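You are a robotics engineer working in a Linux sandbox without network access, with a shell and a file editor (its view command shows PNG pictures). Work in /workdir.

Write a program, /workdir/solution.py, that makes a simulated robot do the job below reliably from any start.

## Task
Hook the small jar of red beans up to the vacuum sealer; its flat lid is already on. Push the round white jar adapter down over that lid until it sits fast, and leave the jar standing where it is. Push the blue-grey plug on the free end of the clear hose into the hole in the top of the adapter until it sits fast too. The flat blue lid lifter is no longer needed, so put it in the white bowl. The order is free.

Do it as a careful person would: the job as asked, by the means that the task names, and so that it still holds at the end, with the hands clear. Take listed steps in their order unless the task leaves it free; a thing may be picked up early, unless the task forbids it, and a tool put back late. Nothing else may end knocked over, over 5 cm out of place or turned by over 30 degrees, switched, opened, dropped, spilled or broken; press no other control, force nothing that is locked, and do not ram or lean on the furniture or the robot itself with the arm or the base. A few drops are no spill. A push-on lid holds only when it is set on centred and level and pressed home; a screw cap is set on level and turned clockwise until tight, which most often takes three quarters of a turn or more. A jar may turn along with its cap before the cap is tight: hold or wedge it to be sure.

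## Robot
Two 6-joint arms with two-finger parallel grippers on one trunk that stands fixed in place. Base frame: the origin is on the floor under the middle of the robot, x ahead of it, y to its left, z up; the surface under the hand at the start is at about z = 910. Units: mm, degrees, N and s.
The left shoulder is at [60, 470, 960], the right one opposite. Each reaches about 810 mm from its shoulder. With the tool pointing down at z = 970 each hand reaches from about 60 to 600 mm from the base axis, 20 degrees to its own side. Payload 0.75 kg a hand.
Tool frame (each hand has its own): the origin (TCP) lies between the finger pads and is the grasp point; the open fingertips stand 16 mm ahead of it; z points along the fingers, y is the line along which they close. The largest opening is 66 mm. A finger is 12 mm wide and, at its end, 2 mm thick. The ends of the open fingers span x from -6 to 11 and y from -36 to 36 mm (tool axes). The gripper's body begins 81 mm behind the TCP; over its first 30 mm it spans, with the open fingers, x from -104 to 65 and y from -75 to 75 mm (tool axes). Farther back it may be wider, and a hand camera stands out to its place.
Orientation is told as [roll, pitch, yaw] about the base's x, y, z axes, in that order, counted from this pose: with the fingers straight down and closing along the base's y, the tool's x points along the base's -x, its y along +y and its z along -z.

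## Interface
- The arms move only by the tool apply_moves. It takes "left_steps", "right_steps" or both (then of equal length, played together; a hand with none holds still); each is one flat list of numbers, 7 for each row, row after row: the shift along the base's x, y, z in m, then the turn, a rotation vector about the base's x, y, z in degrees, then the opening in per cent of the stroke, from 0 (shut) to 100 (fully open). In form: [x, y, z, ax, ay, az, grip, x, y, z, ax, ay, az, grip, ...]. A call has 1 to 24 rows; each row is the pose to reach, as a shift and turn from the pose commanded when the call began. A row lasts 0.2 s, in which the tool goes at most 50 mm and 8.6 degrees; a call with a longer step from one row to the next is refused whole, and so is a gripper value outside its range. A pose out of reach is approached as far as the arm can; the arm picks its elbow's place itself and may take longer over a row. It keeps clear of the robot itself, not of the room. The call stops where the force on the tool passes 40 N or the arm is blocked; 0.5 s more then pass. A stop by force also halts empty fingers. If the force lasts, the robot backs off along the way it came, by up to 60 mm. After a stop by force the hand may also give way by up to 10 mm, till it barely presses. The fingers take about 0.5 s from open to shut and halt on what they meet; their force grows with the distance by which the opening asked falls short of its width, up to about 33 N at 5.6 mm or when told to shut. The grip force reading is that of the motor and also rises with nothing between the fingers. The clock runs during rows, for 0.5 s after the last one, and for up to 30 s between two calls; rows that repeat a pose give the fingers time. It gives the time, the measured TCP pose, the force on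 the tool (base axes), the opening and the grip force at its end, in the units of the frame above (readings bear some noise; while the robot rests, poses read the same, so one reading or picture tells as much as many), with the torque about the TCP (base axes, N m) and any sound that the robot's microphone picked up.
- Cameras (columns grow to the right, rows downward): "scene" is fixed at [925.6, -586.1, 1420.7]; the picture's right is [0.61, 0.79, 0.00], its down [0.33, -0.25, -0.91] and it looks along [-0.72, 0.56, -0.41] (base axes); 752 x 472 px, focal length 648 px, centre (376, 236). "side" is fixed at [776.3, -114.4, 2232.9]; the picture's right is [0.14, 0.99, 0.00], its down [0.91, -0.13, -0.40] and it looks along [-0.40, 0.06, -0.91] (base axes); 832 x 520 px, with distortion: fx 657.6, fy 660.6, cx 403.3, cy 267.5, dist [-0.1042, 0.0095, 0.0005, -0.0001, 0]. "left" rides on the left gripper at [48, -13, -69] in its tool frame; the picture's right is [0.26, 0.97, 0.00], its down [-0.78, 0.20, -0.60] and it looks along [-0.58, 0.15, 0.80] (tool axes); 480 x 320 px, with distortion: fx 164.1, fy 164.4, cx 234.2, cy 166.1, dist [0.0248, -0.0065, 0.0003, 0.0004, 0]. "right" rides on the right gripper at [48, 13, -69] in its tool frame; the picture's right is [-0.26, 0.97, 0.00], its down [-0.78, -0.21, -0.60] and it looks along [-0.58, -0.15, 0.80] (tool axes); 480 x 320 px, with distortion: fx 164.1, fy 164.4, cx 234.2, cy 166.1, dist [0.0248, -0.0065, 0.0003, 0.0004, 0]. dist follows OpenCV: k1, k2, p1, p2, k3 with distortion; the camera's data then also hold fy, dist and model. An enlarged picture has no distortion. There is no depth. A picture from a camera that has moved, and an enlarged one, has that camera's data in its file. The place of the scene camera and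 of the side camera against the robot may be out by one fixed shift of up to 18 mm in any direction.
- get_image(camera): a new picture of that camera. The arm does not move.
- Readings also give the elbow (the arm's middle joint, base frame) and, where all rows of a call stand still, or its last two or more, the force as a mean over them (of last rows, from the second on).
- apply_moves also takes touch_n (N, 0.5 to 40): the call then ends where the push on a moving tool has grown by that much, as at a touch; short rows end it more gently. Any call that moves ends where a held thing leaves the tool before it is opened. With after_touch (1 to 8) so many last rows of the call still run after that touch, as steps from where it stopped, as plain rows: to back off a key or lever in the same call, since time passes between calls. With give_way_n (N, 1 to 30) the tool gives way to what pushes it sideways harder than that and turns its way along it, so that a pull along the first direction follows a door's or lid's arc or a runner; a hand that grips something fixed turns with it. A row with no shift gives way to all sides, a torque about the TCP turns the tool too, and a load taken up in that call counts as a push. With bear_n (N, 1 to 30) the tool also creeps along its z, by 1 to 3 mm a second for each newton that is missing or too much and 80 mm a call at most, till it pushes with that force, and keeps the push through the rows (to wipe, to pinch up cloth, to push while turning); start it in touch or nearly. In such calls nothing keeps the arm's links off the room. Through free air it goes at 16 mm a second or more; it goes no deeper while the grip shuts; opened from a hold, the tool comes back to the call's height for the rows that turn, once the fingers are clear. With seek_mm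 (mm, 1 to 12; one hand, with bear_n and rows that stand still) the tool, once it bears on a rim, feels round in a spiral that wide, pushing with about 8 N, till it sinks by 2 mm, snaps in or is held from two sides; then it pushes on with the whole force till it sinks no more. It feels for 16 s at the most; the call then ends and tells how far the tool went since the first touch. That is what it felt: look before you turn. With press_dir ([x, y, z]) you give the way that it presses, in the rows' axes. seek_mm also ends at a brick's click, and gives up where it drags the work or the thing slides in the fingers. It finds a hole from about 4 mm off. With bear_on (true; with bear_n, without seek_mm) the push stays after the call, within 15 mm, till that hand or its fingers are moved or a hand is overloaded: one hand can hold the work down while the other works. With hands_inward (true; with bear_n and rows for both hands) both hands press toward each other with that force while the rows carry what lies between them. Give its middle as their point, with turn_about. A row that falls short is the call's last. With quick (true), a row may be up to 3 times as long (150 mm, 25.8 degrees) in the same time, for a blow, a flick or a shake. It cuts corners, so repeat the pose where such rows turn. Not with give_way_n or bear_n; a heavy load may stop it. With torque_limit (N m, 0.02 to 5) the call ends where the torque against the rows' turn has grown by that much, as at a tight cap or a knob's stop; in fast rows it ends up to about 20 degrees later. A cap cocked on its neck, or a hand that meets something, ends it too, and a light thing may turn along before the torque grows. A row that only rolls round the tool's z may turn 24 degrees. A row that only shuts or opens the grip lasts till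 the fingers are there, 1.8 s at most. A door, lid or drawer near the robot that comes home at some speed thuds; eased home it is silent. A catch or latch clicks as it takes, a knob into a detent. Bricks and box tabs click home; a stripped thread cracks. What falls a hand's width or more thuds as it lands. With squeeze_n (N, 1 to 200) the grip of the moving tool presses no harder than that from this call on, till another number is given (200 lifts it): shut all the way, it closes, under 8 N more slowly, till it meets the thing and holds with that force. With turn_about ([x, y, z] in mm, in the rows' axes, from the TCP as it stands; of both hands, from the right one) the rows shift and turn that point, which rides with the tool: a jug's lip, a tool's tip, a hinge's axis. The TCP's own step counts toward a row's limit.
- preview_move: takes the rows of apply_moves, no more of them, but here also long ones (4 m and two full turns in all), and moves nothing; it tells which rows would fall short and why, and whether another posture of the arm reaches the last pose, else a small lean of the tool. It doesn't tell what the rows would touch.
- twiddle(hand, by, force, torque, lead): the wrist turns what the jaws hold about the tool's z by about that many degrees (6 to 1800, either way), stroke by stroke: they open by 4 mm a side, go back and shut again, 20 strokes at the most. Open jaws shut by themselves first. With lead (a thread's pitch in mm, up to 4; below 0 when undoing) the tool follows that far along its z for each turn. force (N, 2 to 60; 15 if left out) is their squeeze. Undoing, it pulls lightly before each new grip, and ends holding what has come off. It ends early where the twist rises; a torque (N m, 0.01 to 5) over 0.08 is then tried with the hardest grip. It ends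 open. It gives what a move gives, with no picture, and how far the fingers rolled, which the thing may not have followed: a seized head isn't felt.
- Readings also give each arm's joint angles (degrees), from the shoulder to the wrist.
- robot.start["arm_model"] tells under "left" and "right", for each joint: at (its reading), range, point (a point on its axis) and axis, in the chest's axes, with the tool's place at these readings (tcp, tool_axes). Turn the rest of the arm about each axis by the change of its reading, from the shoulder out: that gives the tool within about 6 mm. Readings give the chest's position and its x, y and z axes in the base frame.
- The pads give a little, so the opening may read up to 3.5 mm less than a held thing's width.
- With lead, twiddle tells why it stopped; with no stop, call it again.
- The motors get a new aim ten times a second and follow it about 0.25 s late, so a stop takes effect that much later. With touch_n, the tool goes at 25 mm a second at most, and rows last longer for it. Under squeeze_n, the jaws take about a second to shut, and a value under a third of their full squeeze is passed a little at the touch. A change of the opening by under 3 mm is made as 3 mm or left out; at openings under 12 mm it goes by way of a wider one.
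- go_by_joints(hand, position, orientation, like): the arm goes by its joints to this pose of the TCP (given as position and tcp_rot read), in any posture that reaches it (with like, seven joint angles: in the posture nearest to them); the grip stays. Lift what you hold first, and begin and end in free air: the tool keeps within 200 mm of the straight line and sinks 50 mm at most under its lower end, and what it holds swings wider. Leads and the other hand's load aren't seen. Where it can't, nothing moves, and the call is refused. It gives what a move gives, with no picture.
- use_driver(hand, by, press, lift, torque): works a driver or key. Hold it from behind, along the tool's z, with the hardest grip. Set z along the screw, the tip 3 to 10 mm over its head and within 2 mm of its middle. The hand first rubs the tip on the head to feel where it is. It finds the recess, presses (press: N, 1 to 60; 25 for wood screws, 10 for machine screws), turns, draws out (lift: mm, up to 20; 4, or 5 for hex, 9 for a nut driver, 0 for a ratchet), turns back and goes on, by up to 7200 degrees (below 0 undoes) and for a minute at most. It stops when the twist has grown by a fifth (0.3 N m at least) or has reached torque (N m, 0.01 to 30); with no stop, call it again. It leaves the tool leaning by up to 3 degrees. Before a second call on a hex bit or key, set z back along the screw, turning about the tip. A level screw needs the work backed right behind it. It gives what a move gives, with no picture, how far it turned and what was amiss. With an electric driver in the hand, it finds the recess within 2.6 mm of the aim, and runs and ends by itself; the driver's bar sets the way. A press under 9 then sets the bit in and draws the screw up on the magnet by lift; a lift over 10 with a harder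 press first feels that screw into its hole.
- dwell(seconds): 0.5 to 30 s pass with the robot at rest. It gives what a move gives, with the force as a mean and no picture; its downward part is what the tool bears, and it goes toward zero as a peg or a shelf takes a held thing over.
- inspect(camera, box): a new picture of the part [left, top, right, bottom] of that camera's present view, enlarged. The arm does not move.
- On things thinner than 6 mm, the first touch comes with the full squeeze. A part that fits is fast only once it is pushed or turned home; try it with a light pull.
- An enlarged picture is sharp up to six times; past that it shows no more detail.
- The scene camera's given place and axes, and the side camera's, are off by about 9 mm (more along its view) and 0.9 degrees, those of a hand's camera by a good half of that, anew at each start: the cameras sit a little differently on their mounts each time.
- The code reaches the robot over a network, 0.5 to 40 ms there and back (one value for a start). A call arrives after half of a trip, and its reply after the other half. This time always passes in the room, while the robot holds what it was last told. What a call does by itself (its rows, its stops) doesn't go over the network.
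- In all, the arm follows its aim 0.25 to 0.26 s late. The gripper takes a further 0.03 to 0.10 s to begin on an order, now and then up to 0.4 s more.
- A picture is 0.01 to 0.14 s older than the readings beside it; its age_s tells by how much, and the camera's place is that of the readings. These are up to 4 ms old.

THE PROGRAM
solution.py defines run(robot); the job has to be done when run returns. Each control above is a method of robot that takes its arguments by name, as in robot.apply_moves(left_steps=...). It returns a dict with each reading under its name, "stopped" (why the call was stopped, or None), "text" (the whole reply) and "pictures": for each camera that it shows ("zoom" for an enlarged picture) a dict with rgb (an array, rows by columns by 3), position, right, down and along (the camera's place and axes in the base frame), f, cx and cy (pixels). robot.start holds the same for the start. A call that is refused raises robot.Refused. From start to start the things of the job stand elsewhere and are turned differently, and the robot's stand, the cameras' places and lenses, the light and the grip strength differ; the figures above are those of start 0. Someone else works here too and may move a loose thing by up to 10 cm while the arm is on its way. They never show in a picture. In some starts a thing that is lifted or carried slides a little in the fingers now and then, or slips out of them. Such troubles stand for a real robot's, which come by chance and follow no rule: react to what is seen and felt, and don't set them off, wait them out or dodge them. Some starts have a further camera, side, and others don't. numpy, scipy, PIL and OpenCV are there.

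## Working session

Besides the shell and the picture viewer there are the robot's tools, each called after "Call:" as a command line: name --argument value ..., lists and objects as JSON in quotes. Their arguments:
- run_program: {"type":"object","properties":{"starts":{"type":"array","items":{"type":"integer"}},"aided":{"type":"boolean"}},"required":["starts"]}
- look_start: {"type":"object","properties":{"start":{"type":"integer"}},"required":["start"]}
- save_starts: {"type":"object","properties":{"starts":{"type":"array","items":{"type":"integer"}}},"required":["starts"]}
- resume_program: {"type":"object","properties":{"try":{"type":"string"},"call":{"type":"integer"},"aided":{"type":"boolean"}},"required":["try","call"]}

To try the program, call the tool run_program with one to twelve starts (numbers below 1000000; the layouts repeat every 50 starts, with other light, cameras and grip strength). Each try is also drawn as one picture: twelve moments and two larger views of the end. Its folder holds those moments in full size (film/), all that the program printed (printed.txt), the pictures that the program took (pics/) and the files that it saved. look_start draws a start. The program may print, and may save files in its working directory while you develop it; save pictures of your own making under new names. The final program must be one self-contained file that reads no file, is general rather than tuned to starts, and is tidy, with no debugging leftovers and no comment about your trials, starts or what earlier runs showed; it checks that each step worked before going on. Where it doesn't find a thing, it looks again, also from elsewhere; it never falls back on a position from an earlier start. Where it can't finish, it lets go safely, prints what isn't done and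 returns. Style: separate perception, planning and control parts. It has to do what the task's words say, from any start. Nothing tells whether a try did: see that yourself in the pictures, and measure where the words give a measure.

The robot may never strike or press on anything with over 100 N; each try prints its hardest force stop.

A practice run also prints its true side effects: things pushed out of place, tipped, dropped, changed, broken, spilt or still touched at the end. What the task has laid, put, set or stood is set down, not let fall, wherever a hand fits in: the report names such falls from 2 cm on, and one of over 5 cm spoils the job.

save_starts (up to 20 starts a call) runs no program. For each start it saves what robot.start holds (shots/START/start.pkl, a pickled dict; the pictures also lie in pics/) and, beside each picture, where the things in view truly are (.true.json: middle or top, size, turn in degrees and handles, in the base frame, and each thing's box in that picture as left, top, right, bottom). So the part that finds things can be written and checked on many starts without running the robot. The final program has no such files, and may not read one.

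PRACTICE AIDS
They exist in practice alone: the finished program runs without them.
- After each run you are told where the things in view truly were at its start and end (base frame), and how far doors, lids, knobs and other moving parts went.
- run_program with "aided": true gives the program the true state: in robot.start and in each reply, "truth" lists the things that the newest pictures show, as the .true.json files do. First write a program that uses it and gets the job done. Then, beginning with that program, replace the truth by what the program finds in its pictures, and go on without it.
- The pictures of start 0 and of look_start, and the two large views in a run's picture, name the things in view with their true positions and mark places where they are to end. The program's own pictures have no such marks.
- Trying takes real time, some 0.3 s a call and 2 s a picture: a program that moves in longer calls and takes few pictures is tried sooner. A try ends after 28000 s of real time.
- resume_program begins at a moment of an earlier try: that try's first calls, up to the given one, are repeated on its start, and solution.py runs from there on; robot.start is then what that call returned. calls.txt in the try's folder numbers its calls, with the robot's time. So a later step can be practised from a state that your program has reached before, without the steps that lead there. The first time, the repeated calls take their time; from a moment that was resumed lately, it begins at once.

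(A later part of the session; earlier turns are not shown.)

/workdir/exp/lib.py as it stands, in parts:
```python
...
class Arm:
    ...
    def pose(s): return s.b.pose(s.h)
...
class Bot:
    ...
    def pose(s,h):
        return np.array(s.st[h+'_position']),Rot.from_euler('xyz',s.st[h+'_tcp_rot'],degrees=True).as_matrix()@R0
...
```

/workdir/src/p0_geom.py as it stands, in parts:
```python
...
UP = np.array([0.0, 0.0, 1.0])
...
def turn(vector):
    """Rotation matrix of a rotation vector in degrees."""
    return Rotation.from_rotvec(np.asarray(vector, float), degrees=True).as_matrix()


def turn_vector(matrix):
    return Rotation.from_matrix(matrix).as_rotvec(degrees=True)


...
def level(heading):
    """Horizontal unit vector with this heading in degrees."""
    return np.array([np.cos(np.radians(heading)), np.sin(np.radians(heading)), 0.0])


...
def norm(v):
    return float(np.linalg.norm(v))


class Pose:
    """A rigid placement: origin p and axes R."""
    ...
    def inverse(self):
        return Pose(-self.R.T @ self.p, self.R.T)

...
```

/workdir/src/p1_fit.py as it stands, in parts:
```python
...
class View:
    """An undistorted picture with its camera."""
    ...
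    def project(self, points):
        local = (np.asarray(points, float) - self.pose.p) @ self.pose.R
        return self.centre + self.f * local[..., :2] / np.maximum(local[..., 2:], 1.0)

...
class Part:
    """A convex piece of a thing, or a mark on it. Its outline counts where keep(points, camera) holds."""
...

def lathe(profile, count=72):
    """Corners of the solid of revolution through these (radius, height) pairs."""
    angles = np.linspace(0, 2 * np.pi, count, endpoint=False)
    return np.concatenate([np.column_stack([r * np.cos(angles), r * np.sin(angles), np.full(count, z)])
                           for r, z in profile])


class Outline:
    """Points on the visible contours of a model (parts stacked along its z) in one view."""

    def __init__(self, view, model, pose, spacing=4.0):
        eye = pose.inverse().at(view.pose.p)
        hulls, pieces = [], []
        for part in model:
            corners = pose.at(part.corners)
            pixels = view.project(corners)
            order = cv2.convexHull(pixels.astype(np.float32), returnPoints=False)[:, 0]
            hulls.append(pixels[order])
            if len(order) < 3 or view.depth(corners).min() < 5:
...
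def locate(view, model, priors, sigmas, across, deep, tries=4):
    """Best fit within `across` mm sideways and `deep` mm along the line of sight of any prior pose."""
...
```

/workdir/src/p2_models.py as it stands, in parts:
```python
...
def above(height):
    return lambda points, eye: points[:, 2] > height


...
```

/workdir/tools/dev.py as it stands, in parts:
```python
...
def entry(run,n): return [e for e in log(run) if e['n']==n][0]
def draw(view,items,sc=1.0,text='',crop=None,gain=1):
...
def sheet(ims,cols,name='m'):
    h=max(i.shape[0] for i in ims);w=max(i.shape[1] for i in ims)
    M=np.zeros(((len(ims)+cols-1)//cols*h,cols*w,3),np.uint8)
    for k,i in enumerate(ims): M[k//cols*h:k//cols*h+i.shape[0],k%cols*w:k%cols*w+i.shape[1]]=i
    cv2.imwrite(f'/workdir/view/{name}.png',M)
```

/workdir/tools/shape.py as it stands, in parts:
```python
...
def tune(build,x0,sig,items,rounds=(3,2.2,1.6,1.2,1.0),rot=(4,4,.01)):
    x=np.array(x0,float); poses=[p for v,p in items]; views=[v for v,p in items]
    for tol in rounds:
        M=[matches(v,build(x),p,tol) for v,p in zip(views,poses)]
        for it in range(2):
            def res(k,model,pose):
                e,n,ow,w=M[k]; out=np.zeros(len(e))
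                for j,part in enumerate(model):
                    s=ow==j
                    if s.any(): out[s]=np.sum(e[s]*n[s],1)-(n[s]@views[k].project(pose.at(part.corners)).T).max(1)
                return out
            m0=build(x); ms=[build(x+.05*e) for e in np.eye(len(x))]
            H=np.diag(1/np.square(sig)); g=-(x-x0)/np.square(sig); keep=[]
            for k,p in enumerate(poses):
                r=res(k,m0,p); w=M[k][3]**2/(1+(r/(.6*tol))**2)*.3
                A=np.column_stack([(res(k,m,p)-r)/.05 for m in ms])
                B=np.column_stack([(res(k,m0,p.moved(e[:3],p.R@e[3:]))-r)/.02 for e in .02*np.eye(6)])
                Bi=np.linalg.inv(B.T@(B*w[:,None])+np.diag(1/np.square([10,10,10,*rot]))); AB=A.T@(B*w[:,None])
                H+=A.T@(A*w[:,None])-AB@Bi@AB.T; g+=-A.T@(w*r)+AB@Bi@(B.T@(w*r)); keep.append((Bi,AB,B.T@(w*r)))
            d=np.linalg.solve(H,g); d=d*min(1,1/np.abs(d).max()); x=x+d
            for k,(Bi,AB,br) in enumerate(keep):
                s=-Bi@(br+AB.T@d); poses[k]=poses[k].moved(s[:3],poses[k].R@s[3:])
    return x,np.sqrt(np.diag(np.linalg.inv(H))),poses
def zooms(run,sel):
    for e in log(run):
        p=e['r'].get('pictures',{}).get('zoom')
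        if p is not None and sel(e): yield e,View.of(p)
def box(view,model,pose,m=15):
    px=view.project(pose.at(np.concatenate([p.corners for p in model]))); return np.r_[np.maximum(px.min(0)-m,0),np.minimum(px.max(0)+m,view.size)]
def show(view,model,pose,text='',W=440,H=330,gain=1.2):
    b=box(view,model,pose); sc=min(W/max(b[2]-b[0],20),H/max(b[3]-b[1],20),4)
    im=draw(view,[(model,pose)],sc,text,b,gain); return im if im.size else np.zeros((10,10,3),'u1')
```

View /workdir/view/m.png

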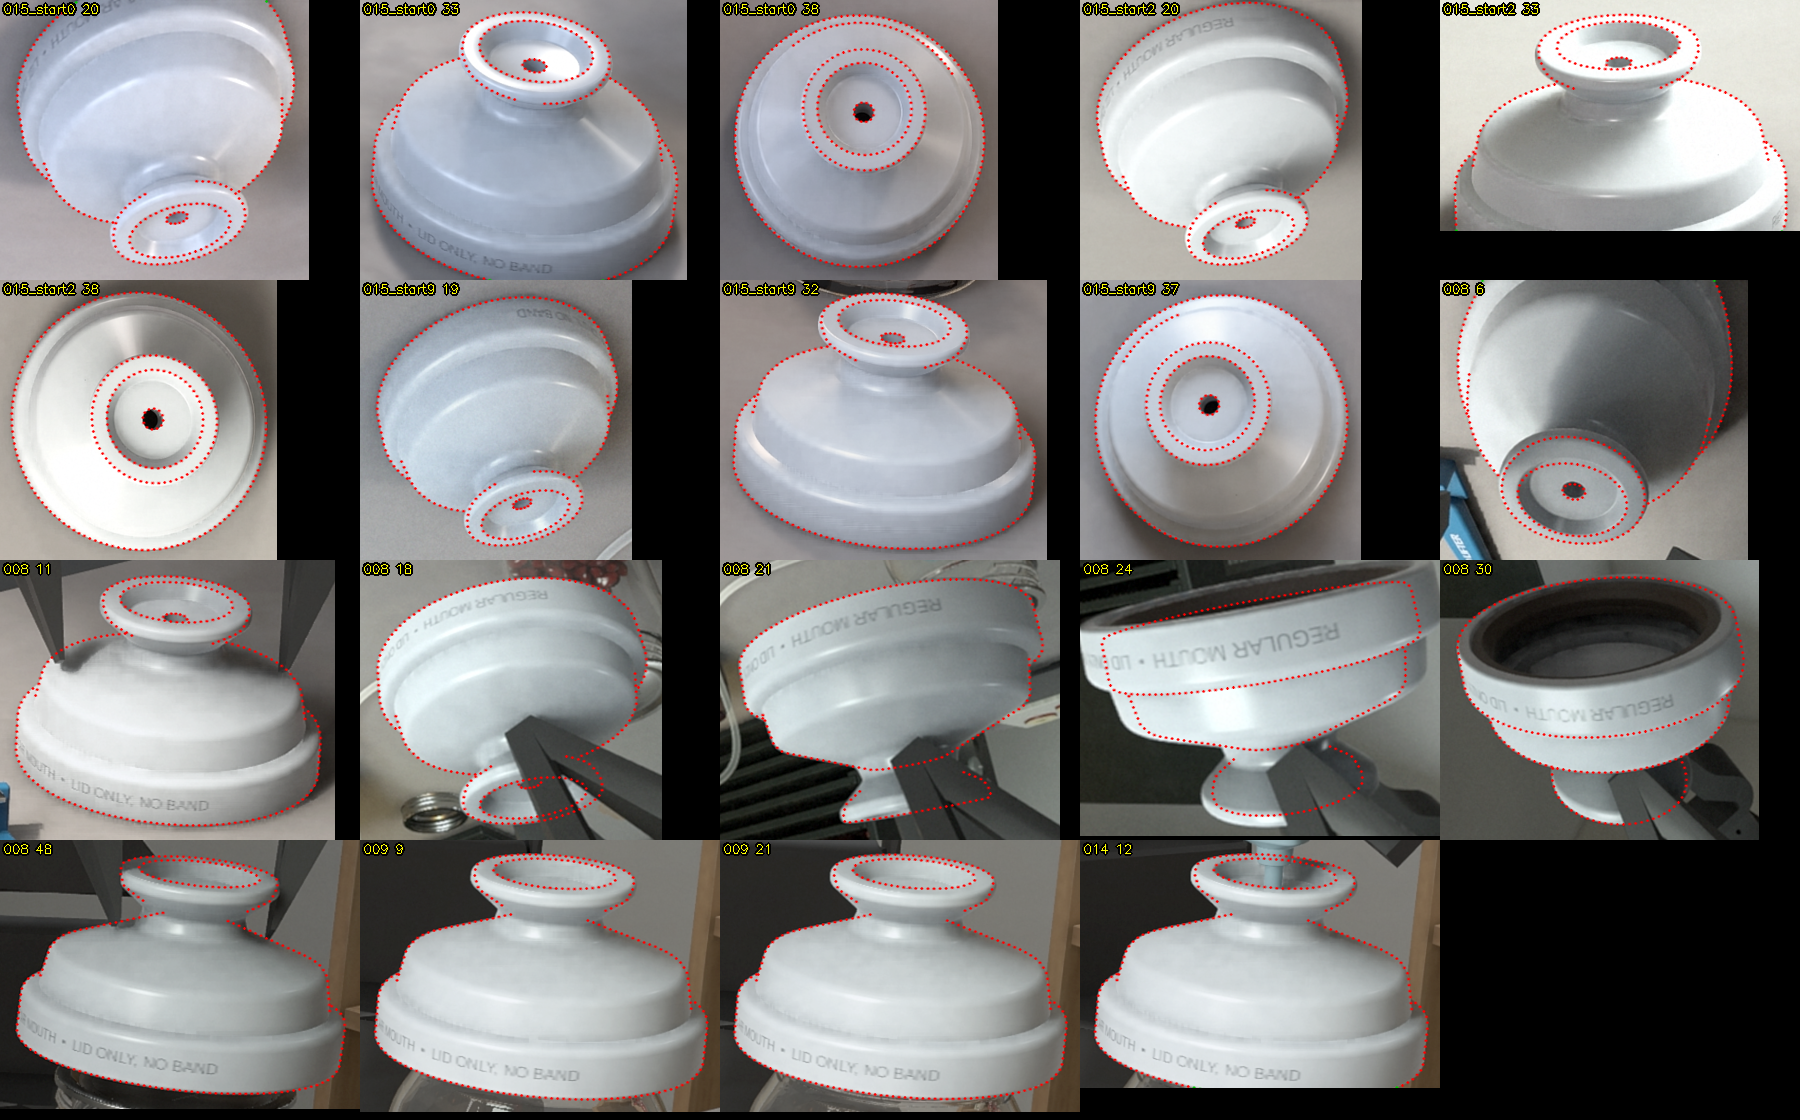

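```bash
cd /workdir && cat >> src/p0_geom.py <<'EOF'


def lying(heading):
    """Axes of a long thing flat on the table: x up, z along this heading."""
    return np.column_stack([UP, np.cross(level(heading), UP), level(heading)])
EOF
python3 - <<'EOF'
s=open('/workdir/src/p1_fit.py').read()
s=s.replace('''class Outline:''','''def bar(profile, rounding=0.0):
    """Corners of a bar along z with these (half x, half y, z) sections and rounded long edges."""
    angles = np.radians([0, 30, 60, 90])
    return np.array([[sx * (x - rounding + rounding * np.cos(a)), sy * (y - rounding + rounding * np.sin(a)), z]
                     for x, y, z in profile for sx in (-1, 1) for sy in (-1, 1) for a in angles])


class Outline:''')
open('/workdir/src/p1_fit.py','w').write(s)
s=open('/workdir/tools/shape.py').read()
s=s.replace("np.diag(1/np.square([10,10,10,*rot]))","np.diag(1/np.square([10,10,10,*rot]))")
open('/workdir/tools/shape.py','w').write(s)
EOF
cat > /tmp/d.py <<'EOF'
exec(open('/workdir/tools/shape.py').read())
def build(x):
    r0,r1,z1,rc,z2,z3,hx,hy,rd,ch,L,cx=x
    return [Part(lathe([(r0,0),(r1,z1)],24),'blue',keep=lambda p,e:p[:,2]<7),
      Part(lathe([(rc,z1),(rc,z2)],24),'blue',keep=lambda p,e:p[:,2]<12),
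      Part(np.concatenate([lathe([(rc,z2)],16),bar([(hx,hy,z3),(hx,hy,L-ch),(hx-cx,hy-cx,L)],rd)]),'blue',keep=lambda p,e:np.hypot(p[:,0],p[:,1])>5.2)]
x0=np.array([2.5,2.8,8,4.75,13,15,6,8.5,2.,1,39,.8]); sig=np.full(len(x0),.7); sig[10]=.3;sig[7]=.1; sig[5]=2
items=[];names=[]
S=[(f'015_start{k}',lambda e:'plug' in e['tag']) for k in (0,2,9)]+[('011',lambda e:e['n'] in(5,6,9,13,15,22,32,35)),('014',lambda e:e['n'] in(4,))]
for run,sel in S:
    for e,v in zooms(run,sel):
        T=e['truth']['grey hose plug']; R=lying(-78)
        if T['tilt']<45: R=turn([0,0,102])
        p=np.array(T['centre'])-19.5*R[:,2]; t=time.time()
        f=locate(v,build(x0),[Pose(p,R)],[15,15,15,4,4,4],30,12)
        print(run,e['n'],e['kw']['camera'],f.pose.p-p,turn_vector(R.T@f.pose.R),'%.2f %.2f %.2fs'%(f.support,f.seen,time.time()-t))
        items.append((v,f.pose)); names.append(f"{run} {e['n']}")
x,sd,poses=tune(build,x0,sig,items,rot=(4,4,4))
print(x,sd,sep='\n')
sheet([show(v,build(x),p,n,290,260) for (v,_),p,n in zip(items,poses,names)],6)
EOF
python3 /tmp/d.py
```

```text
015_start0 12 left [-1.46 -0.9  -2.88] [-3.41 -3.03  4.17] 0.76 1.00 0.22s
015_start0 34 scene [-16.12  -6.92  -7.97] [-1.41 -1.68 -0.97] 0.63 1.00 0.41s
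015_start0 39 side [-11.99  -1.71 -14.59] [-2.55 -0.07 -2.81] 0.82 1.00 0.50s
015_start2 12 left [ 3.58  4.78 -5.89] [-3.85 -3.93  3.53] 0.73 1.00 0.19s
015_start2 34 scene [ -5.33  14.39 -25.05] [ -3.63  -1.66 -11.19] 0.68 1.00 0.25s
015_start2 39 side [  7.86   6.31 -16.3 ] [-4.05 -0.03  1.99] 0.75 1.00 0.41s
015_start9 12 left [-11.17 -11.82   4.02] [-6.6  -2.23  2.57] 0.69 1.00 0.19s
015_start9 33 scene [-18.42   1.99   4.86] [-0.51 -0.46 -0.42] 0.56 1.00 0.43s
015_start9 38 side [ 9.25  1.93 -8.38] [-3.04 -1.01  3.22] 0.86 1.00 0.44s
011 6 left [1.17 6.45 3.11] [-3.37 -1.23  1.94] 0.61 1.00 0.26s
011 9 left [1.43 5.66 2.85] [-3.85 -0.46  1.78] 0.68 1.00 0.25s
011 13 left [1.41 5.39 2.84] [-2.25  0.15  0.25] 0.73 1.00 0.24s
011 15 left [1.74 5.34 2.9 ] [-2.16 -1.26 -0.3 ] 0.72 0.95 0.24s
011 22 left [ -4.71  -8.11 -12.45] [-0.69  1.04  2.4 ] 0.60 0.81 0.23s
011 32 left [ -8.09  -4.72 -12.01] [-2.48 -0.43  1.4 ] 0.64 1.00 0.26s
011 35 scene [-24.63   8.37  -6.58] [-0.99  0.21  1.11] 0.53 1.00 0.28s
014 4 scene [-26.2    9.55  -6.35] [-1.08 -0.17  1.48] 0.59 1.00 0.29s
[ 2.29  2.78  8.21  4.87 12.88 14.98  5.61  8.49  2.91  1.43 39.03  0.54]
[0.15 0.05 0.07 0.04 0.42 0.15 0.15 0.05 0.28 0.26 0.14 0.18]
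```

View /workdir/view/m.png

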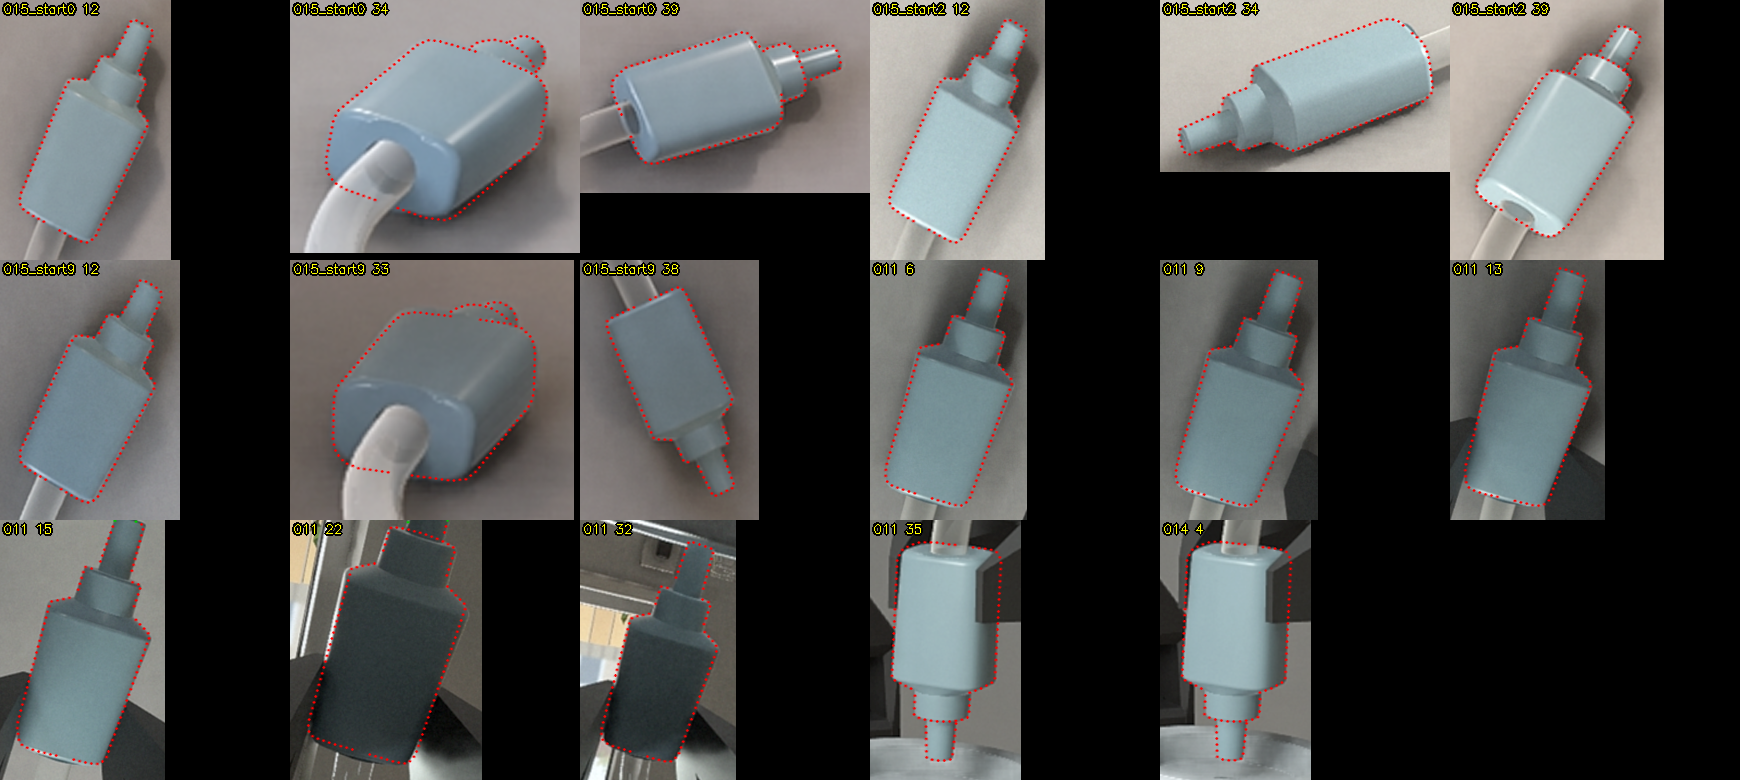

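```bash
cd /workdir && python3 - <<'EOF'
s=open('/workdir/src/p1_fit.py').read()
a=s.index('def lathe('); b=s.index('class Outline:')
s=s[:a]+'''def lathe(profile, count=72):
    """Corners of the solid of revolution through these (radius, height) pairs."""
    return loft([(r, r, z) for r, z in profile], count)


def loft(sections, count=32, squareness=2.0):
    """Corners of a solid along z through these (half x, half y, z) superellipses."""
    angles = np.linspace(0, 2 * np.pi, count, endpoint=False)
    ring = np.column_stack([np.cos(angles), np.sin(angles)])
    ring /= np.linalg.norm(ring, squareness, axis=1, keepdims=True)
    return np.concatenate([np.column_stack([ring * [x, y], np.full(count, z)]) for x, y, z in sections])


def box(xs, ys, zs):
    return np.array([[x, y, z] for x in xs for y in ys for z in zs], float)


'''+s[b:]
open('/workdir/src/p1_fit.py','w').write(s)
s=open('/workdir/tools/shape.py').read().replace('def box(','def bbox(').replace('b=box(','b=bbox(')
open('/workdir/tools/shape.py','w').write(s)
s=open('/tmp/d.py').read()
s=s.replace("bar([(hx,hy,z3),(hx,hy,L-ch),(hx-cx,hy-cx,L)],rd)","loft([(hx,hy,z3),(hx,hy,L-ch),(hx-cx,hy-cx,L)],32,rd)").replace("6,8.5,2.,1,39","6,8.5,4.,1,39").replace("sheet([","0 and sheet([").replace("        print(run","        0 and print(run")
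open('/tmp/d.py','w').write(s)
EOF
python3 /tmp/d.py
cat > /tmp/e.py <<'EOF'
exec(open('/workdir/tools/shape.py').read())
ims=[]
def go(build,x0,sig,tags,name,prior,sigs,rot,across=30,deep=20):
    items=[];names=[]
    for k in (0,2,9):
        for e,v in zooms(f'015_start{k}',lambda e:e['tag'] in tags):
            P=prior(e['truth'][name]); t=time.time()
            f=locate(v,build(x0),[P],sigs,across,deep)
            print(k,e['n'],e['kw']['camera'],f.pose.p-P.p,turn_vector(P.R.T@f.pose.R),'%.2f %.2f %.2fs'%(f.support,f.seen,time.time()-t))
            items.append((v,f.pose)); names.append(f"{k} {e['n']}")
    x,sd,poses=tune(build,np.array(x0,float),np.array(sig),items,rot=rot)
    print(x,sd,sep='\n')
    return [show(v,build(x),p,n,295,215) for (v,_),p,n in zip(items,poses,names)]
if __name__=='__main__':
  def lid(x):
    h,r1,z1,ri,zi=x
    return [Part(lathe([(34,-h),(34,-z1),(r1,0)])),Part(lathe([(ri,zi)]),mark=True,weight=.3)]
  ims+=go(lid,[3,33,.8,29,0],[.7,.7,.5,1.5,.3],('lid','n jar'),'sealed bean jar lid',lambda T:Pose(np.array(T['centre'])+[0,0,2]),[15,15,15,3,3,.01],(3,3,.01))
  def lifter(x):
    th,hw,z1,sq,hh,z2,tb=x
    return [Part(loft([(th-1.5,hw-1.5,-59),(th,hw,-56),(th,hw,z1)],32,sq)+[th,0,0],'blue',keep=lambda p,e:p[:,2]<z1-1),
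       Part(box([0,tb],[-hh,hh],[z2,59]),'blue'),Part(box([0,18],[-hh,hh],[55,59]),'blue')]
  ims+=go(lifter,[5,11,32,5,16,36,4],[1.5,1.5,3,1.5,1,3,1],('lift','ifter'),'lid lifter',lambda T:Pose(np.array(T['centre'])-[0,0,9],lying(T['yaw'])),[15,15,15,4,4,4],(4,4,4))
  def bowl(x):
    r1,r2,r3,r4,rf,r0=x
    return [Part(lathe([(rf,0),(rf,6)])),Part(lathe([(r0,8),(r1,18),(r2,30),(r3,44),(r4,58),(74.5,67),(74,68)]),keep=above(9)),Part(lathe([(73,68)]),mark=True,weight=.5)]
  ims+=go(bowl,[52,62,69,73.5,35,38],[3,3,2,2,3,4],('bowl',' dish'),'used dish',lambda T:Pose(np.array(T['centre'])-[0,0,34]),[15,15,15,3,3,.01],(3,3,.01))
  sheet(ims,6)
EOF
python3 /tmp/e.py
```

```text
[ 2.33  2.62  8.1   4.78 12.95 14.84  6.13  8.49  3.7   1.72 39.07  1.11]
[0.19 0.03 0.08 0.04 0.1  0.12 0.15 0.04 0.24 0.18 0.16 0.2 ]
0 4 left [ 4.18 -4.83 -7.17] [1.05 0.5  0.  ] 0.79 1.00 0.37s
0 8 left [ 6.75 -7.91 -4.13] [2.77 1.32 0.  ] 0.87 1.00 0.32s
0 15 right [-8.17  2.73 -1.34] [-0.73 -0.39  0.  ] 0.70 1.00 0.33s
0 32 scene [-22.19   3.98 -12.6 ] [-1.59 -0.94  0.  ] 0.75 1.00 0.31s
0 37 side [-14.97  -0.36 -19.69] [-1.7  -1.61  0.  ] 0.80 1.00 0.34s
2 4 left [12.93 -1.67 -9.14] [ 2.78 -0.09  0.  ] 0.78 1.00 0.43s
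2 8 left [12.85 -6.17 -5.62] [ 3.07 -1.12  0.  ] 0.80 1.00 0.29s
2 15 right [ 4.18  9.93 -3.48] [-3.01 -0.14  0.  ] 0.85 1.00 0.28s
2 32 scene [ -7.17  12.43 -24.02] [ 1.31  1.58 -0.  ] 0.83 1.00 0.26s
2 37 side [ 6.98  1.34 -4.18] [-0.89  1.38  0.  ] 0.79 1.00 0.32s
9 4 left [-5.72 -3.57 -0.82] [-2.78  3.    0.  ] 0.78 1.00 0.34s
9 8 left [ 0.13  3.48 -1.18] [-0.17  2.42  0.  ] 0.81 1.00 0.31s
9 15 right [ 8.84 15.83  1.05] [-0.66 -3.28  0.  ] 0.85 1.00 0.40s
9 31 scene [-24.1   16.11   0.54] [-1.29 -0.05  0.  ] 0.80 1.00 0.27s
9 36 side [ 7.81  3.46 -6.3 ] [ 0.09 -1.73 -0.01] 0.73 1.00 0.34s
[ 2.7  33.04  0.99 29.37  0.01]
[0.17 0.2  0.17 0.05 0.12]
0 24 right [-16.42  -1.87  11.56] [ 1.23  5.17 -2.57] 0.47 0.89 0.19s
0 35 scene [ -5.58 -14.45  -0.73] [-2.9  -1.94 -5.72] 0.75 1.00 0.22s
0 40 side [ 13.8  -10.99  56.24] [ -2.79 -10.91   7.02] 0.70 1.00 0.23s
2 24 right [ 0.8  -0.33  4.43] [1.4  5.07 2.14] 0.66 1.00 0.18s
2 35 scene [ -9.98  12.71 -28.7 ] [ 1.77 -1.87  4.41] 0.72 1.00 0.22s
2 40 side [ 7.71 -5.33 45.6 ] [-0.01 -2.22 11.7 ] 0.69 1.00 0.25s
9 23 right [13.43  6.16  1.4 ] [ 0.4  -3.68 -3.77] 0.76 1.00 0.18s
9 34 scene [  0.71 -20.07  15.48] [ 4.76 -2.01  4.55] 0.69 1.00 0.22s
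9 39 side [ 9.96 18.54 44.95] [0.46 1.49 9.64] 0.69 1.00 0.23s
[ 5.14 11.13 31.97  5.24 15.18 35.57  3.82]
[0.13 0.07 3.   0.4  0.07 0.23 0.24]
0 27 right [-15.24   8.12   9.85] [ 1.38  1.14 -0.  ] 0.78 0.82 0.24s
0 30 right [-16.11   4.43   6.22] [0.55 0.74 0.  ] 0.90 1.00 0.22s
0 36 scene [-13.49  -5.42 -10.67] [0.28 0.37 0.  ] 0.86 1.00 0.29s
0 41 side [-7.9  -5.05 -1.35] [-1.06 -0.34 -0.  ] 0.92 1.00 0.31s
2 27 right [ 3.95  1.82 -3.66] [-0.14 -0.83 -0.  ] 0.74 1.00 0.22s
2 30 right [ 3.86  4.42 -4.26] [-0.8  -0.03  0.  ] 0.70 1.00 0.20s
2 36 scene [-12.55  13.35 -29.67] [0.73 0.82 0.  ] 0.81 0.94 0.28s
2 41 side [ 7.73 -3.61 -3.28] [-6.03  0.32  0.  ] 0.93 0.94 0.33s
9 26 right [16.47 -6.93 -7.83] [-1.72 -3.3   0.  ] 0.74 1.00 0.20s
9 29 right [21.51 -2.35  0.11] [-2.45 -4.34 -0.  ] 0.70 1.00 0.21s
9 35 scene [-7.68 -4.02  2.22] [0.43 0.63 0.  ] 0.84 1.00 0.28s
9 40 side [ 6.39  4.57 -7.62] [0.32 0.4  0.  ] 0.87 1.00 0.30s
[51.16 61.73 69.34 73.36 34.38 38.36]
[0.09 0.08 0.06 0.05 0.13 0.32]
```

View /workdir/view/m.png

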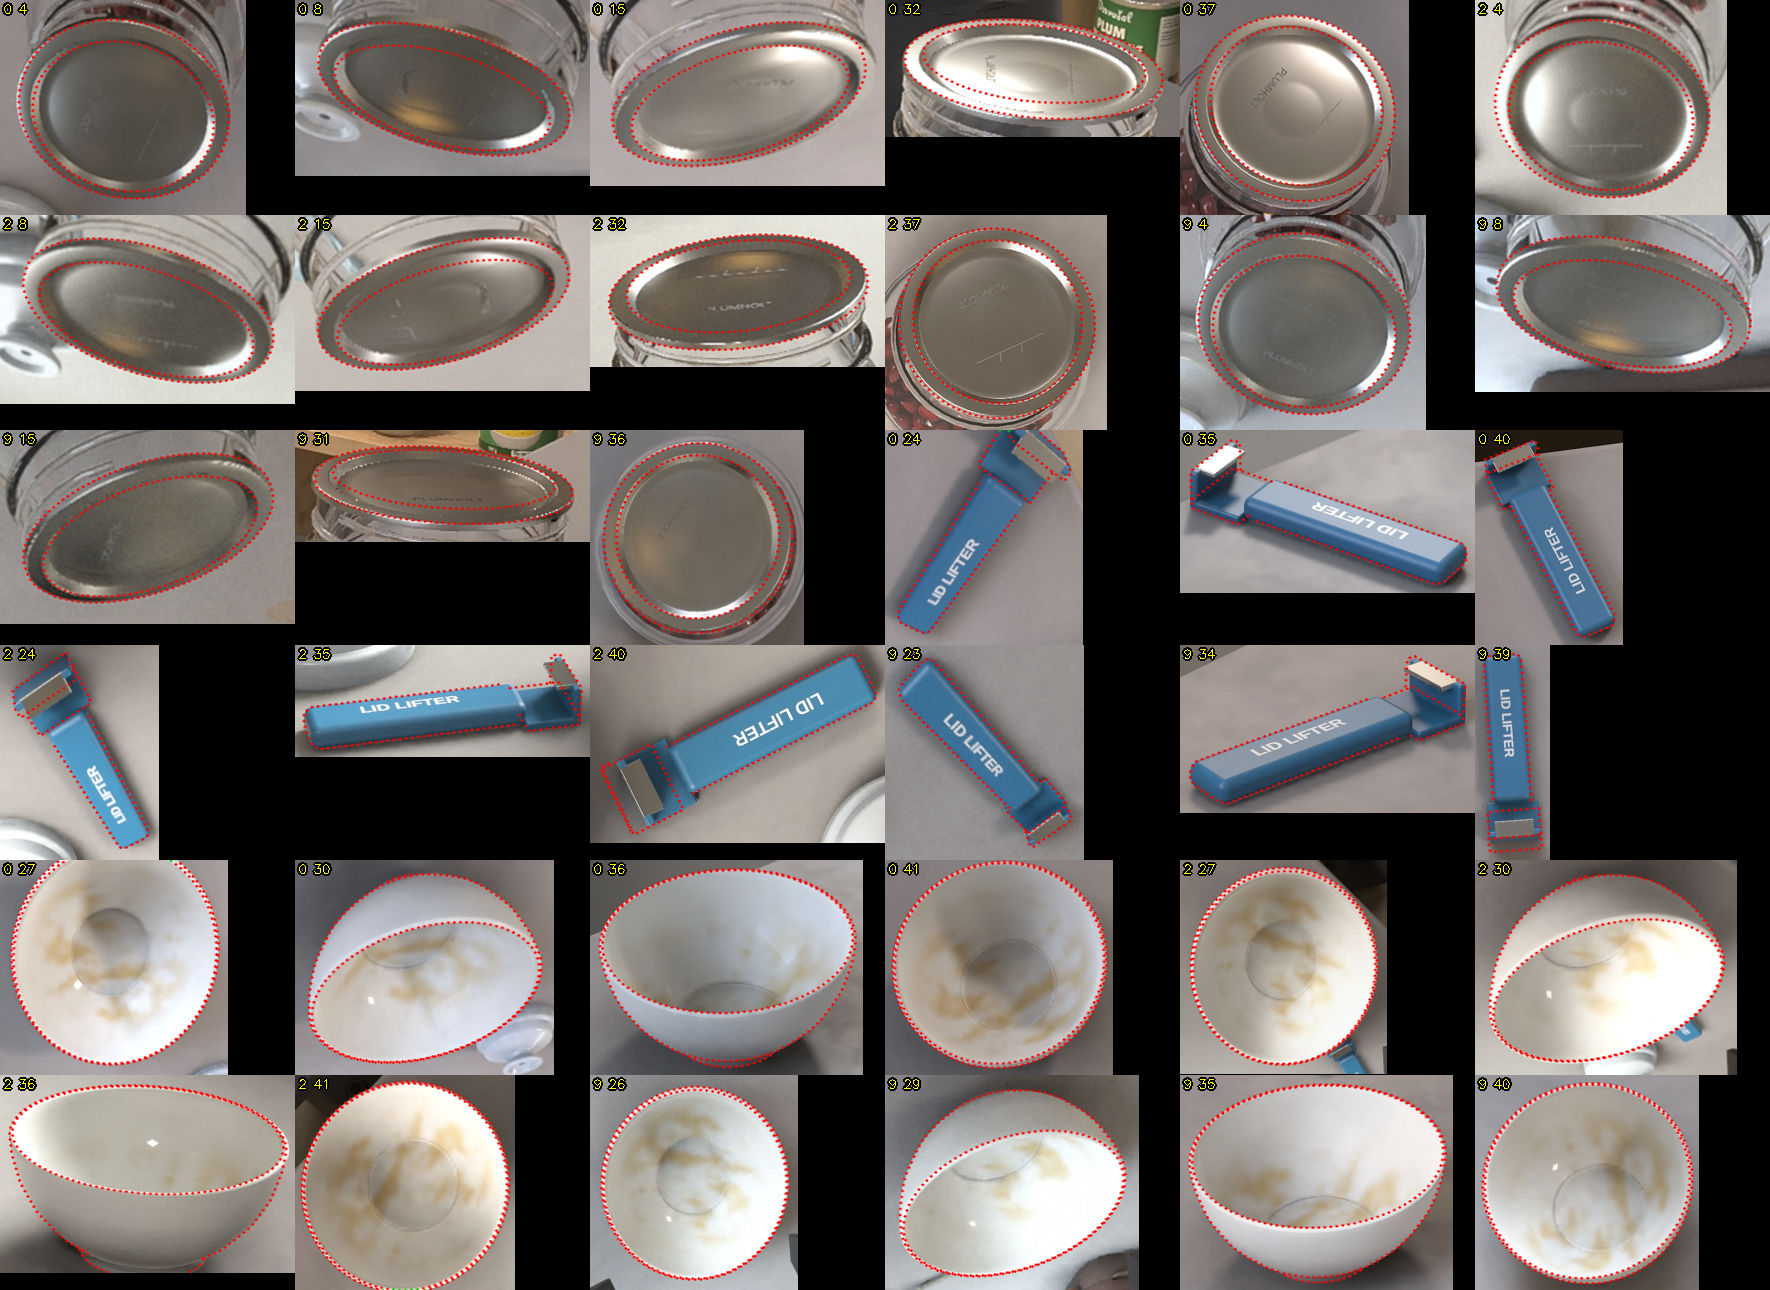

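```bash
cd /workdir && cat > /tmp/f.py <<'EOF'
__name__='x'
exec(open('/tmp/e.py').read())
def lifter(x):
    th,hw,z1,sq,hh,z2,tb,zw,hw2=x
    return [Part(loft([(th-1.5,hw-1.5,-59),(th,hw,-56.5),(th,hw2,z1)],32,sq)+[th,0,0],'blue',keep=lambda p,e:p[:,2]<z1-1),
       Part(box([0,tb],[-hh,hh],[z2,59]),'blue',keep=lambda p,e:np.abs(p[:,1])>12),Part(box([0,16],[-hh,hh],[zw,59]),'blue',keep=lambda p,e:(p[:,2]>58)|(np.abs(p[:,1])>15))]
ims=go(lifter,[5.3,11.7,33,5,16,35,4,55,11.7],[1.,1.,1,1.5,.3,2,1,1,1],('lift','ifter'),'lid lifter',lambda T:Pose(np.array(T['centre'])-[0,0,9],lying(T['yaw'])),[15,15,15,4,4,4],(4,4,4))
sheet(ims,5,'m1')
ims=[]
for k,n in ((0,1),(9,2)):
    e=entry(f'015_start{k}',n); v=View.of(e['r']['pictures']['zoom']); h=e['kw']['camera']
    T=Pose(e['st'][h+'_position'],Rotation.from_euler('xyz',e['st'][h+'_tcp_rot'],degrees=True).as_matrix()@np.diag([-1.,1,-1]))
    im=draw(v,[],1.55,gain=1.8)
    for s in (-1,1):
        for p,c in (([10.5,33,16],(0,0,255)),([10.5,35,16],(0,0,255)),([.5,33,16],(0,255,0)),([20,53,-35],(255,0,0)),([-6,33,0],(0,255,255)),([-29,38,-52],(255,0,255))):
            q=v.project(T.at(np.array(p)*[1,s,1]))*1.55; cv2.circle(im,tuple(int(a) for a in q),3,c,-1)
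    ims.append(im)
sheet(ims,2,'m2')
a=cv2.imread('view/m1.png');b=cv2.imread('view/m2.png'); W=max(a.shape[1],b.shape[1])
cv2.imwrite('view/m.png',np.vstack([np.pad(i,((0,0),(0,W-i.shape[1]),(0,0))) for i in (a,b)]))
EOF
python3 /tmp/f.py
```

```text
0 24 right [-15.67   0.37   5.53] [0.69 1.41 2.09] 0.94 0.88 0.19s
0 35 scene [-13.5   -8.92  -6.37] [ 0.09  0.39 -0.48] 0.84 1.00 0.19s
0 40 side [-12.5   -4.33  -9.51] [-0.38 -1.97  1.48] 0.91 1.00 0.21s
2 24 right [ 4.42  3.98 -7.38] [ 1.86  0.18 -0.95] 0.92 1.00 0.17s
2 35 scene [-10.43  12.53 -29.03] [ 0.65 -1.02 -0.84] 0.82 1.00 0.20s
2 40 side [ 7.41  1.28 -2.68] [ 0.17 -2.27 -0.07] 0.96 1.00 0.22s
9 23 right [ 18.21  10.68 -11.25] [ 2.09  1.12 -0.87] 0.87 1.00 0.20s
9 34 scene [-13.49  -3.11   4.14] [ 2.13 -0.05  1.49] 0.80 1.00 0.19s
9 39 side [  7.74   3.21 -11.67] [0.26 2.71 0.01] 0.97 1.00 0.20s
[ 5.49 11.84 32.98  4.73 15.92 34.22  3.17 55.41 11.62]
[0.16 0.13 1.   0.23 0.07 0.21 0.35 0.3  0.06]
```

View /workdir/view/m.png

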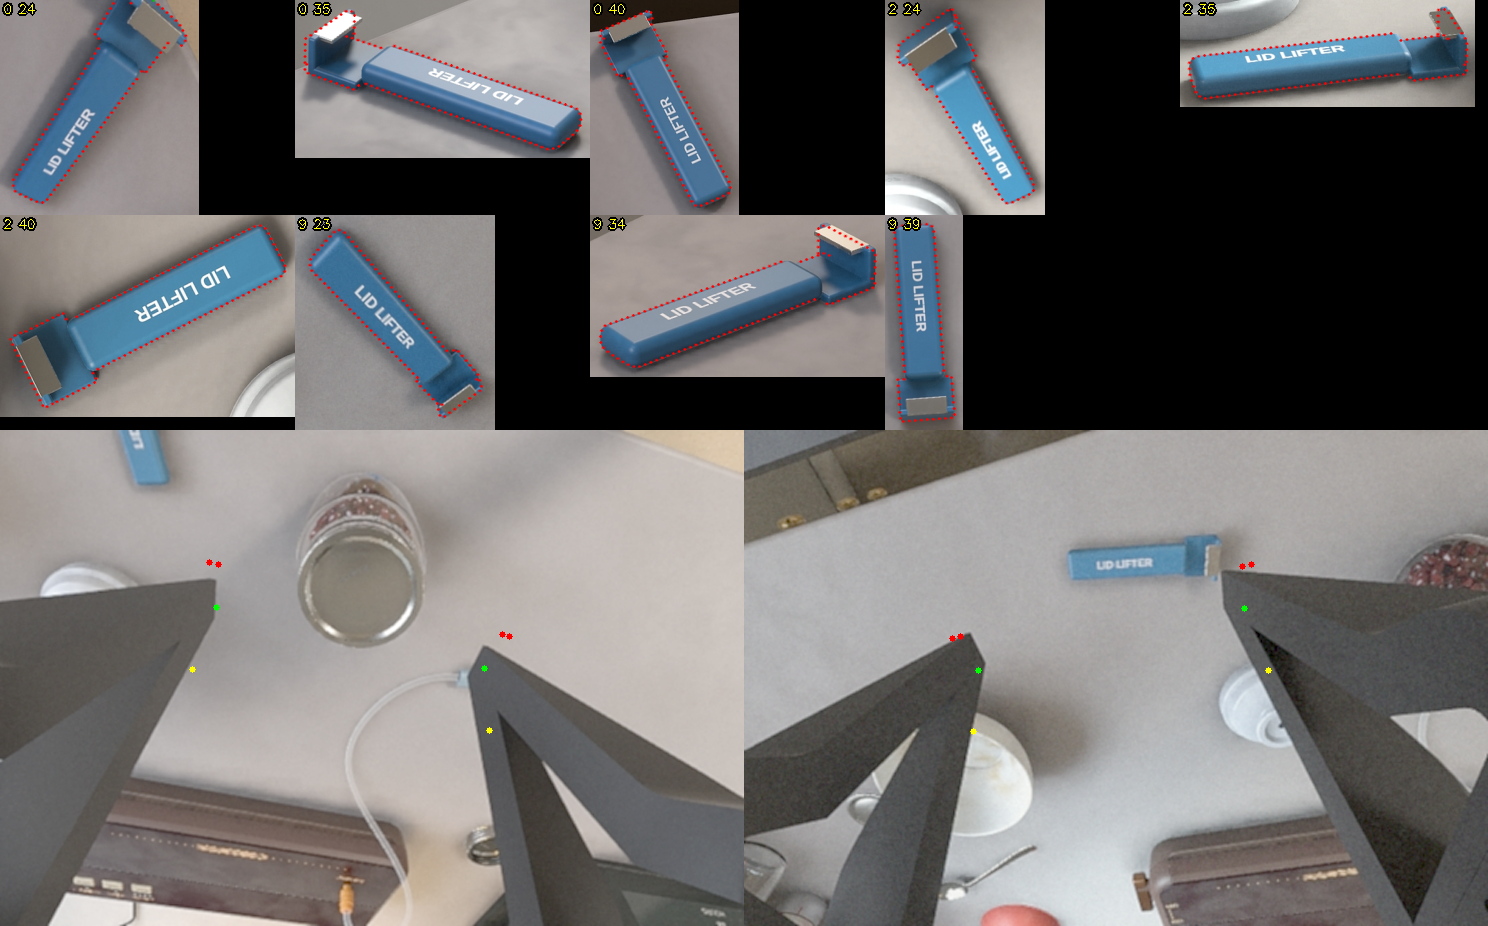

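```bash
cd /workdir && cat >> tools/dev.py <<'EOF'
def tool_of(st,h): return Pose(st[h+'_position'],Rotation.from_euler('xyz',st[h+'_tcp_rot'],degrees=True).as_matrix()@np.diag([-1.,1,-1]))
def start_of(i): return pickle.load(open(f'/workdir/shots/{i}/start.pkl','rb'))
def undist(p):
    p=dict(p)
    if 'dist' in p:
        K=np.array([[p['f'],0,p['cx']],[0,p['fy'],p['cy']],[0,0,1]]); K2=K.copy(); K2[1,1]=p['f']
        p['rgb']=cv2.undistort(p['rgb'],K,p['dist'],None,K2)
    return View.of(p)
def truth_of(i):
    T={}
    for f in glob.glob(f'/workdir/shots/{i}/pics/*.true.json'):
        for t in json.load(open(f))['things']:
            if 'centre' in t: T[t['name']]=t
    return T
EOF
cat > /tmp/g.py <<'EOF'
exec(open('/workdir/tools/shape.py').read())
def build(x,op=66):
    x0,th,xa,xb,yi,yo=x
    c=np.concatenate([box([x0,10.5],[0,th],[16]),box([xa,xb],[yi,yo],[-20])])+[0,op/2,0]
    return [Part(c*[1,s,1],'dark',keep=lambda p,e:p[:,2]>-15) for s in (-1,1)]
x0=np.array([.5,2,-15,17.2,3,15.]); sig=np.array([1,.7,2,.3,.5,3])
items=[];T=[];H=[]
for i in range(50):
    s=start_of(i)
    for h in('left','right'):
        v=undist(s['pictures'][h]); P=tool_of(s,h)
        f=locate(v,build(x0),[P],[5,5,5,.05,.05,.05],10,8)
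        items.append((v,f.pose));T.append(P);H.append(f.support)
print(np.sort(H)[[0,5,20,50,90]])
x,sd,poses=tune(build,x0,sig,items[::3],rot=(.03,.03,.03),rounds=(2,1.5,1.2,1,.8))
print(x,sd)
D=[];S=[]
for (v,_),P in zip(items,T):
    f=locate(v,build(x),[P],[5,5,5,.5,.5,.5],10,8); d=P.inverse()*f.pose; D.append(np.r_[d.at([5.5,0,16])-[5.5,0,16],turn_vector(d.R)]); S.append(f.support)
D=np.array(D); print(np.sort(S)[[0,2,5,20,50,90]]); print('left',D[::2].mean(0),D[::2].std(0)); print('right',D[1::2].mean(0),D[1::2].std(0)); print(np.sort(np.linalg.norm(D[:,:3],axis=1))[[0,10,50,90,99]])
ims=[]
for k in (0,2,9):
  for n in (1,2):
    e=entry(f'015_start{k}',n); v=View.of(e['r']['pictures']['zoom']); h=e['kw']['camera'];P=tool_of(e['st'],h)
    f=locate(v,build(x),[P],[5,5,5,.5,.5,.5],10,8); d=P.inverse()*f.pose; print(k,h,d.at([5.5,0,16])-[5.5,0,16],turn_vector(d.R),f.support,D[2*k+n-1])
    ims.append(draw(v,[(build(x),f.pose)],1.2,gain=1.6,crop=(0,60,480,260)))
sheet(ims,3)
EOF
python3 /tmp/g.py
```

```text
[0.45 0.59 0.64 0.7  0.78]
[  0.5    2.   -14.    17.33   3.28  16.71] [1.   0.7  0.71 0.2  0.31 0.52]
[0.67 0.84 0.85 0.91 0.94 0.97]
left [-1.89 -0.72 -2.79 -0.12 -0.44  0.01] [3.66 3.26 4.79 0.16 0.14 0.29]
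right [-1.18  0.06 -2.26  0.14 -0.43  0.01] [4.06 3.7  4.49 0.15 0.13 0.25]
[ 1.43  2.9   6.93 11.87 13.47]
0 left [-5.07 -1.5   3.08] [-0.22 -0.52  0.12] 0.9624182513895729 [-4.94 -1.63  2.97 -0.13 -0.33  0.12]
0 right [ 1.96  7.92 -8.99] [ 0.2  -0.51  0.3 ] 0.9073279947279338 [ 2.16  7.76 -9.18  0.01 -0.33  0.19]
2 left [-6.06 -0.16  6.75] [-0.3  -0.75  0.24] 0.9463862741403024 [-5.71 -0.3   6.   -0.22 -0.49  0.24]
2 right [-7.09  1.27  3.08] [-0.06 -0.55  0.36] 0.8815985589530901 [-6.8   1.17  2.75 -0.13 -0.3   0.29]
9 left [-4.37 -0.26 -1.48] [-0.15 -0.65 -0.06] 0.951449027162257 [-4.18 -0.49 -1.7  -0.1  -0.38 -0.02]
9 right [-1.27  0.7   1.64] [-0.26 -0.76  1.09] 0.8421283276343403 [-0.96  0.5   1.24 -0.37 -0.44  0.97]
```

View /workdir/view/m.png

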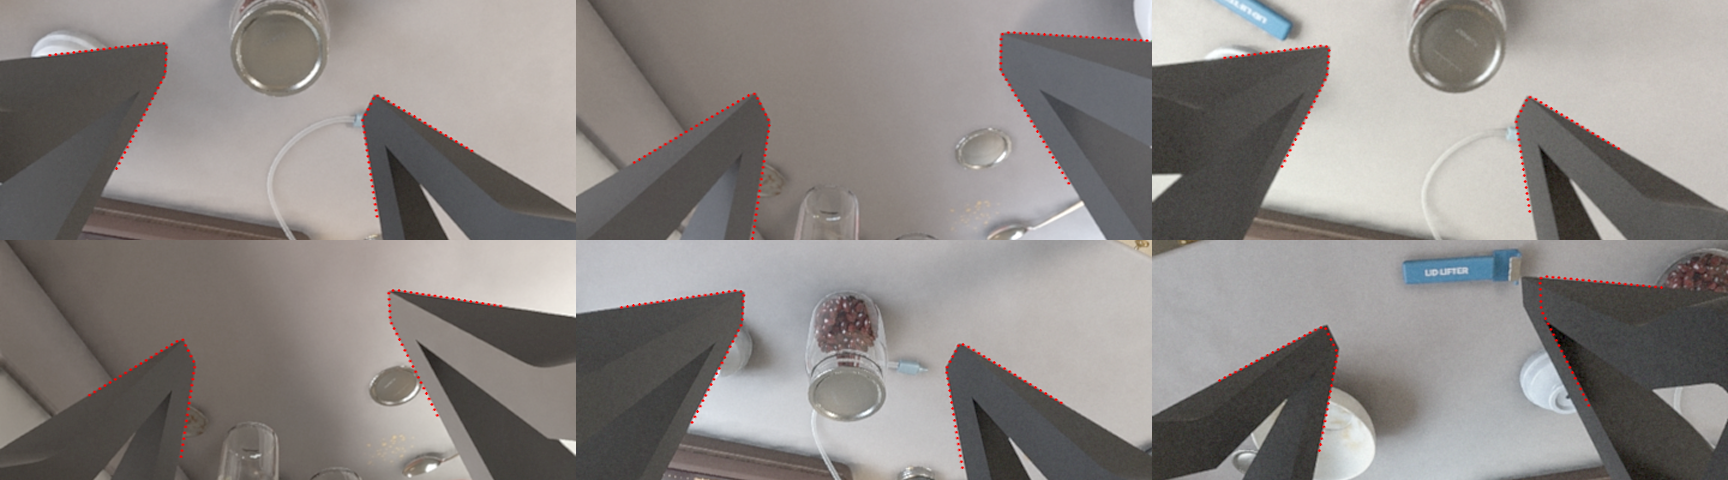

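```bash
cd /workdir && cat > /tmp/h.py <<'EOF'
exec(open('/workdir/tools/shape.py').read())
def build(op):
    c=np.concatenate([box([.5,10.5],[0,2],[16]),box([-14,17.3],[3.3,16.7],[-20])])+[0,op/2,0]
    return [Part(c*[1,s,1],'dark',keep=lambda p,e:p[:,2]>-15) for s in (-1,1)]
for run,n in (('008',7),('008',61),('011',5),('011',6),('011',9),('009',26),('009',27),('011',15),('009',7)):
    e=entry(run,n); p=list(e['r']['pictures'].values())[0]; v=undist(p); P=tool_of(e['st'],'left'); op=e['st']['left_opening']; out=[]
    for dl in (0,2):
        f=locate(v,build(op+dl),[P],[5,5,5,.01,.01,.01],12,12,8); d=P.inverse()*f.pose; out+=[d.p,round(f.support,2)]
    print(run,n,op,int(v.f),*out)
S=[];D=[]
for i in range(50):
    s=start_of(i)
    for h in('left','right'):
        v=undist(s['pictures'][h]); P=tool_of(s,h)
        f=locate(v,build(68),[P],[6,6,6,.5,.5,.5],14,16,8); S.append(f.support); D.append((P.inverse()*f.pose).p)
D=np.array(D);print(np.sort(S)[[0,1,2,5,20,50,90]],D.mean(0),D.std(0),D[19])
EOF
python3 /tmp/h.py
```

```text
008 7 66.0 517 [ 0.84 -0.74 -2.36] 0.88 [-0.35 -0.35  0.34] 0.91
008 61 65.3 164 [ 1.93 -0.7  -5.02] 0.67 [ 0.66 -0.39 -1.98] 0.67
011 5 33.0 164 [ 2.7  -1.29 -4.47] 0.93 [ 0.17 -0.58  1.75] 0.99
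011 6 33.0 585 [ 1.87 -1.15 -2.64] 0.9 [-0.39 -0.41  2.84] 0.89
011 9 32.7 468 [ 1.99 -0.99 -2.11] 0.83 [-0.29 -0.23  3.41] 0.87
009 26 33.0 858 [ 1.37 -0.92 -2.6 ] 0.88 [-0.86 -0.17  2.78] 0.95
009 27 33.0 164 [ 2.41 -1.07 -4.71] 0.93 [-0.22 -0.37  1.77] 0.98
011 15 16.2 444 [ 2.81 -0.8  -4.48] 0.73 [-2.17  0.75  7.54] 0.76
009 7 0.0 565 [-0.4   1.79 -1.17] 0.35 [-0.23  0.01 -0.75] 0.35
[0.77 0.83 0.84 0.88 0.94 0.97 1.  ] [-2.63 -0.32  0.19] [4.04 3.57 4.99] [-2.27 -0.07  4.81]
```

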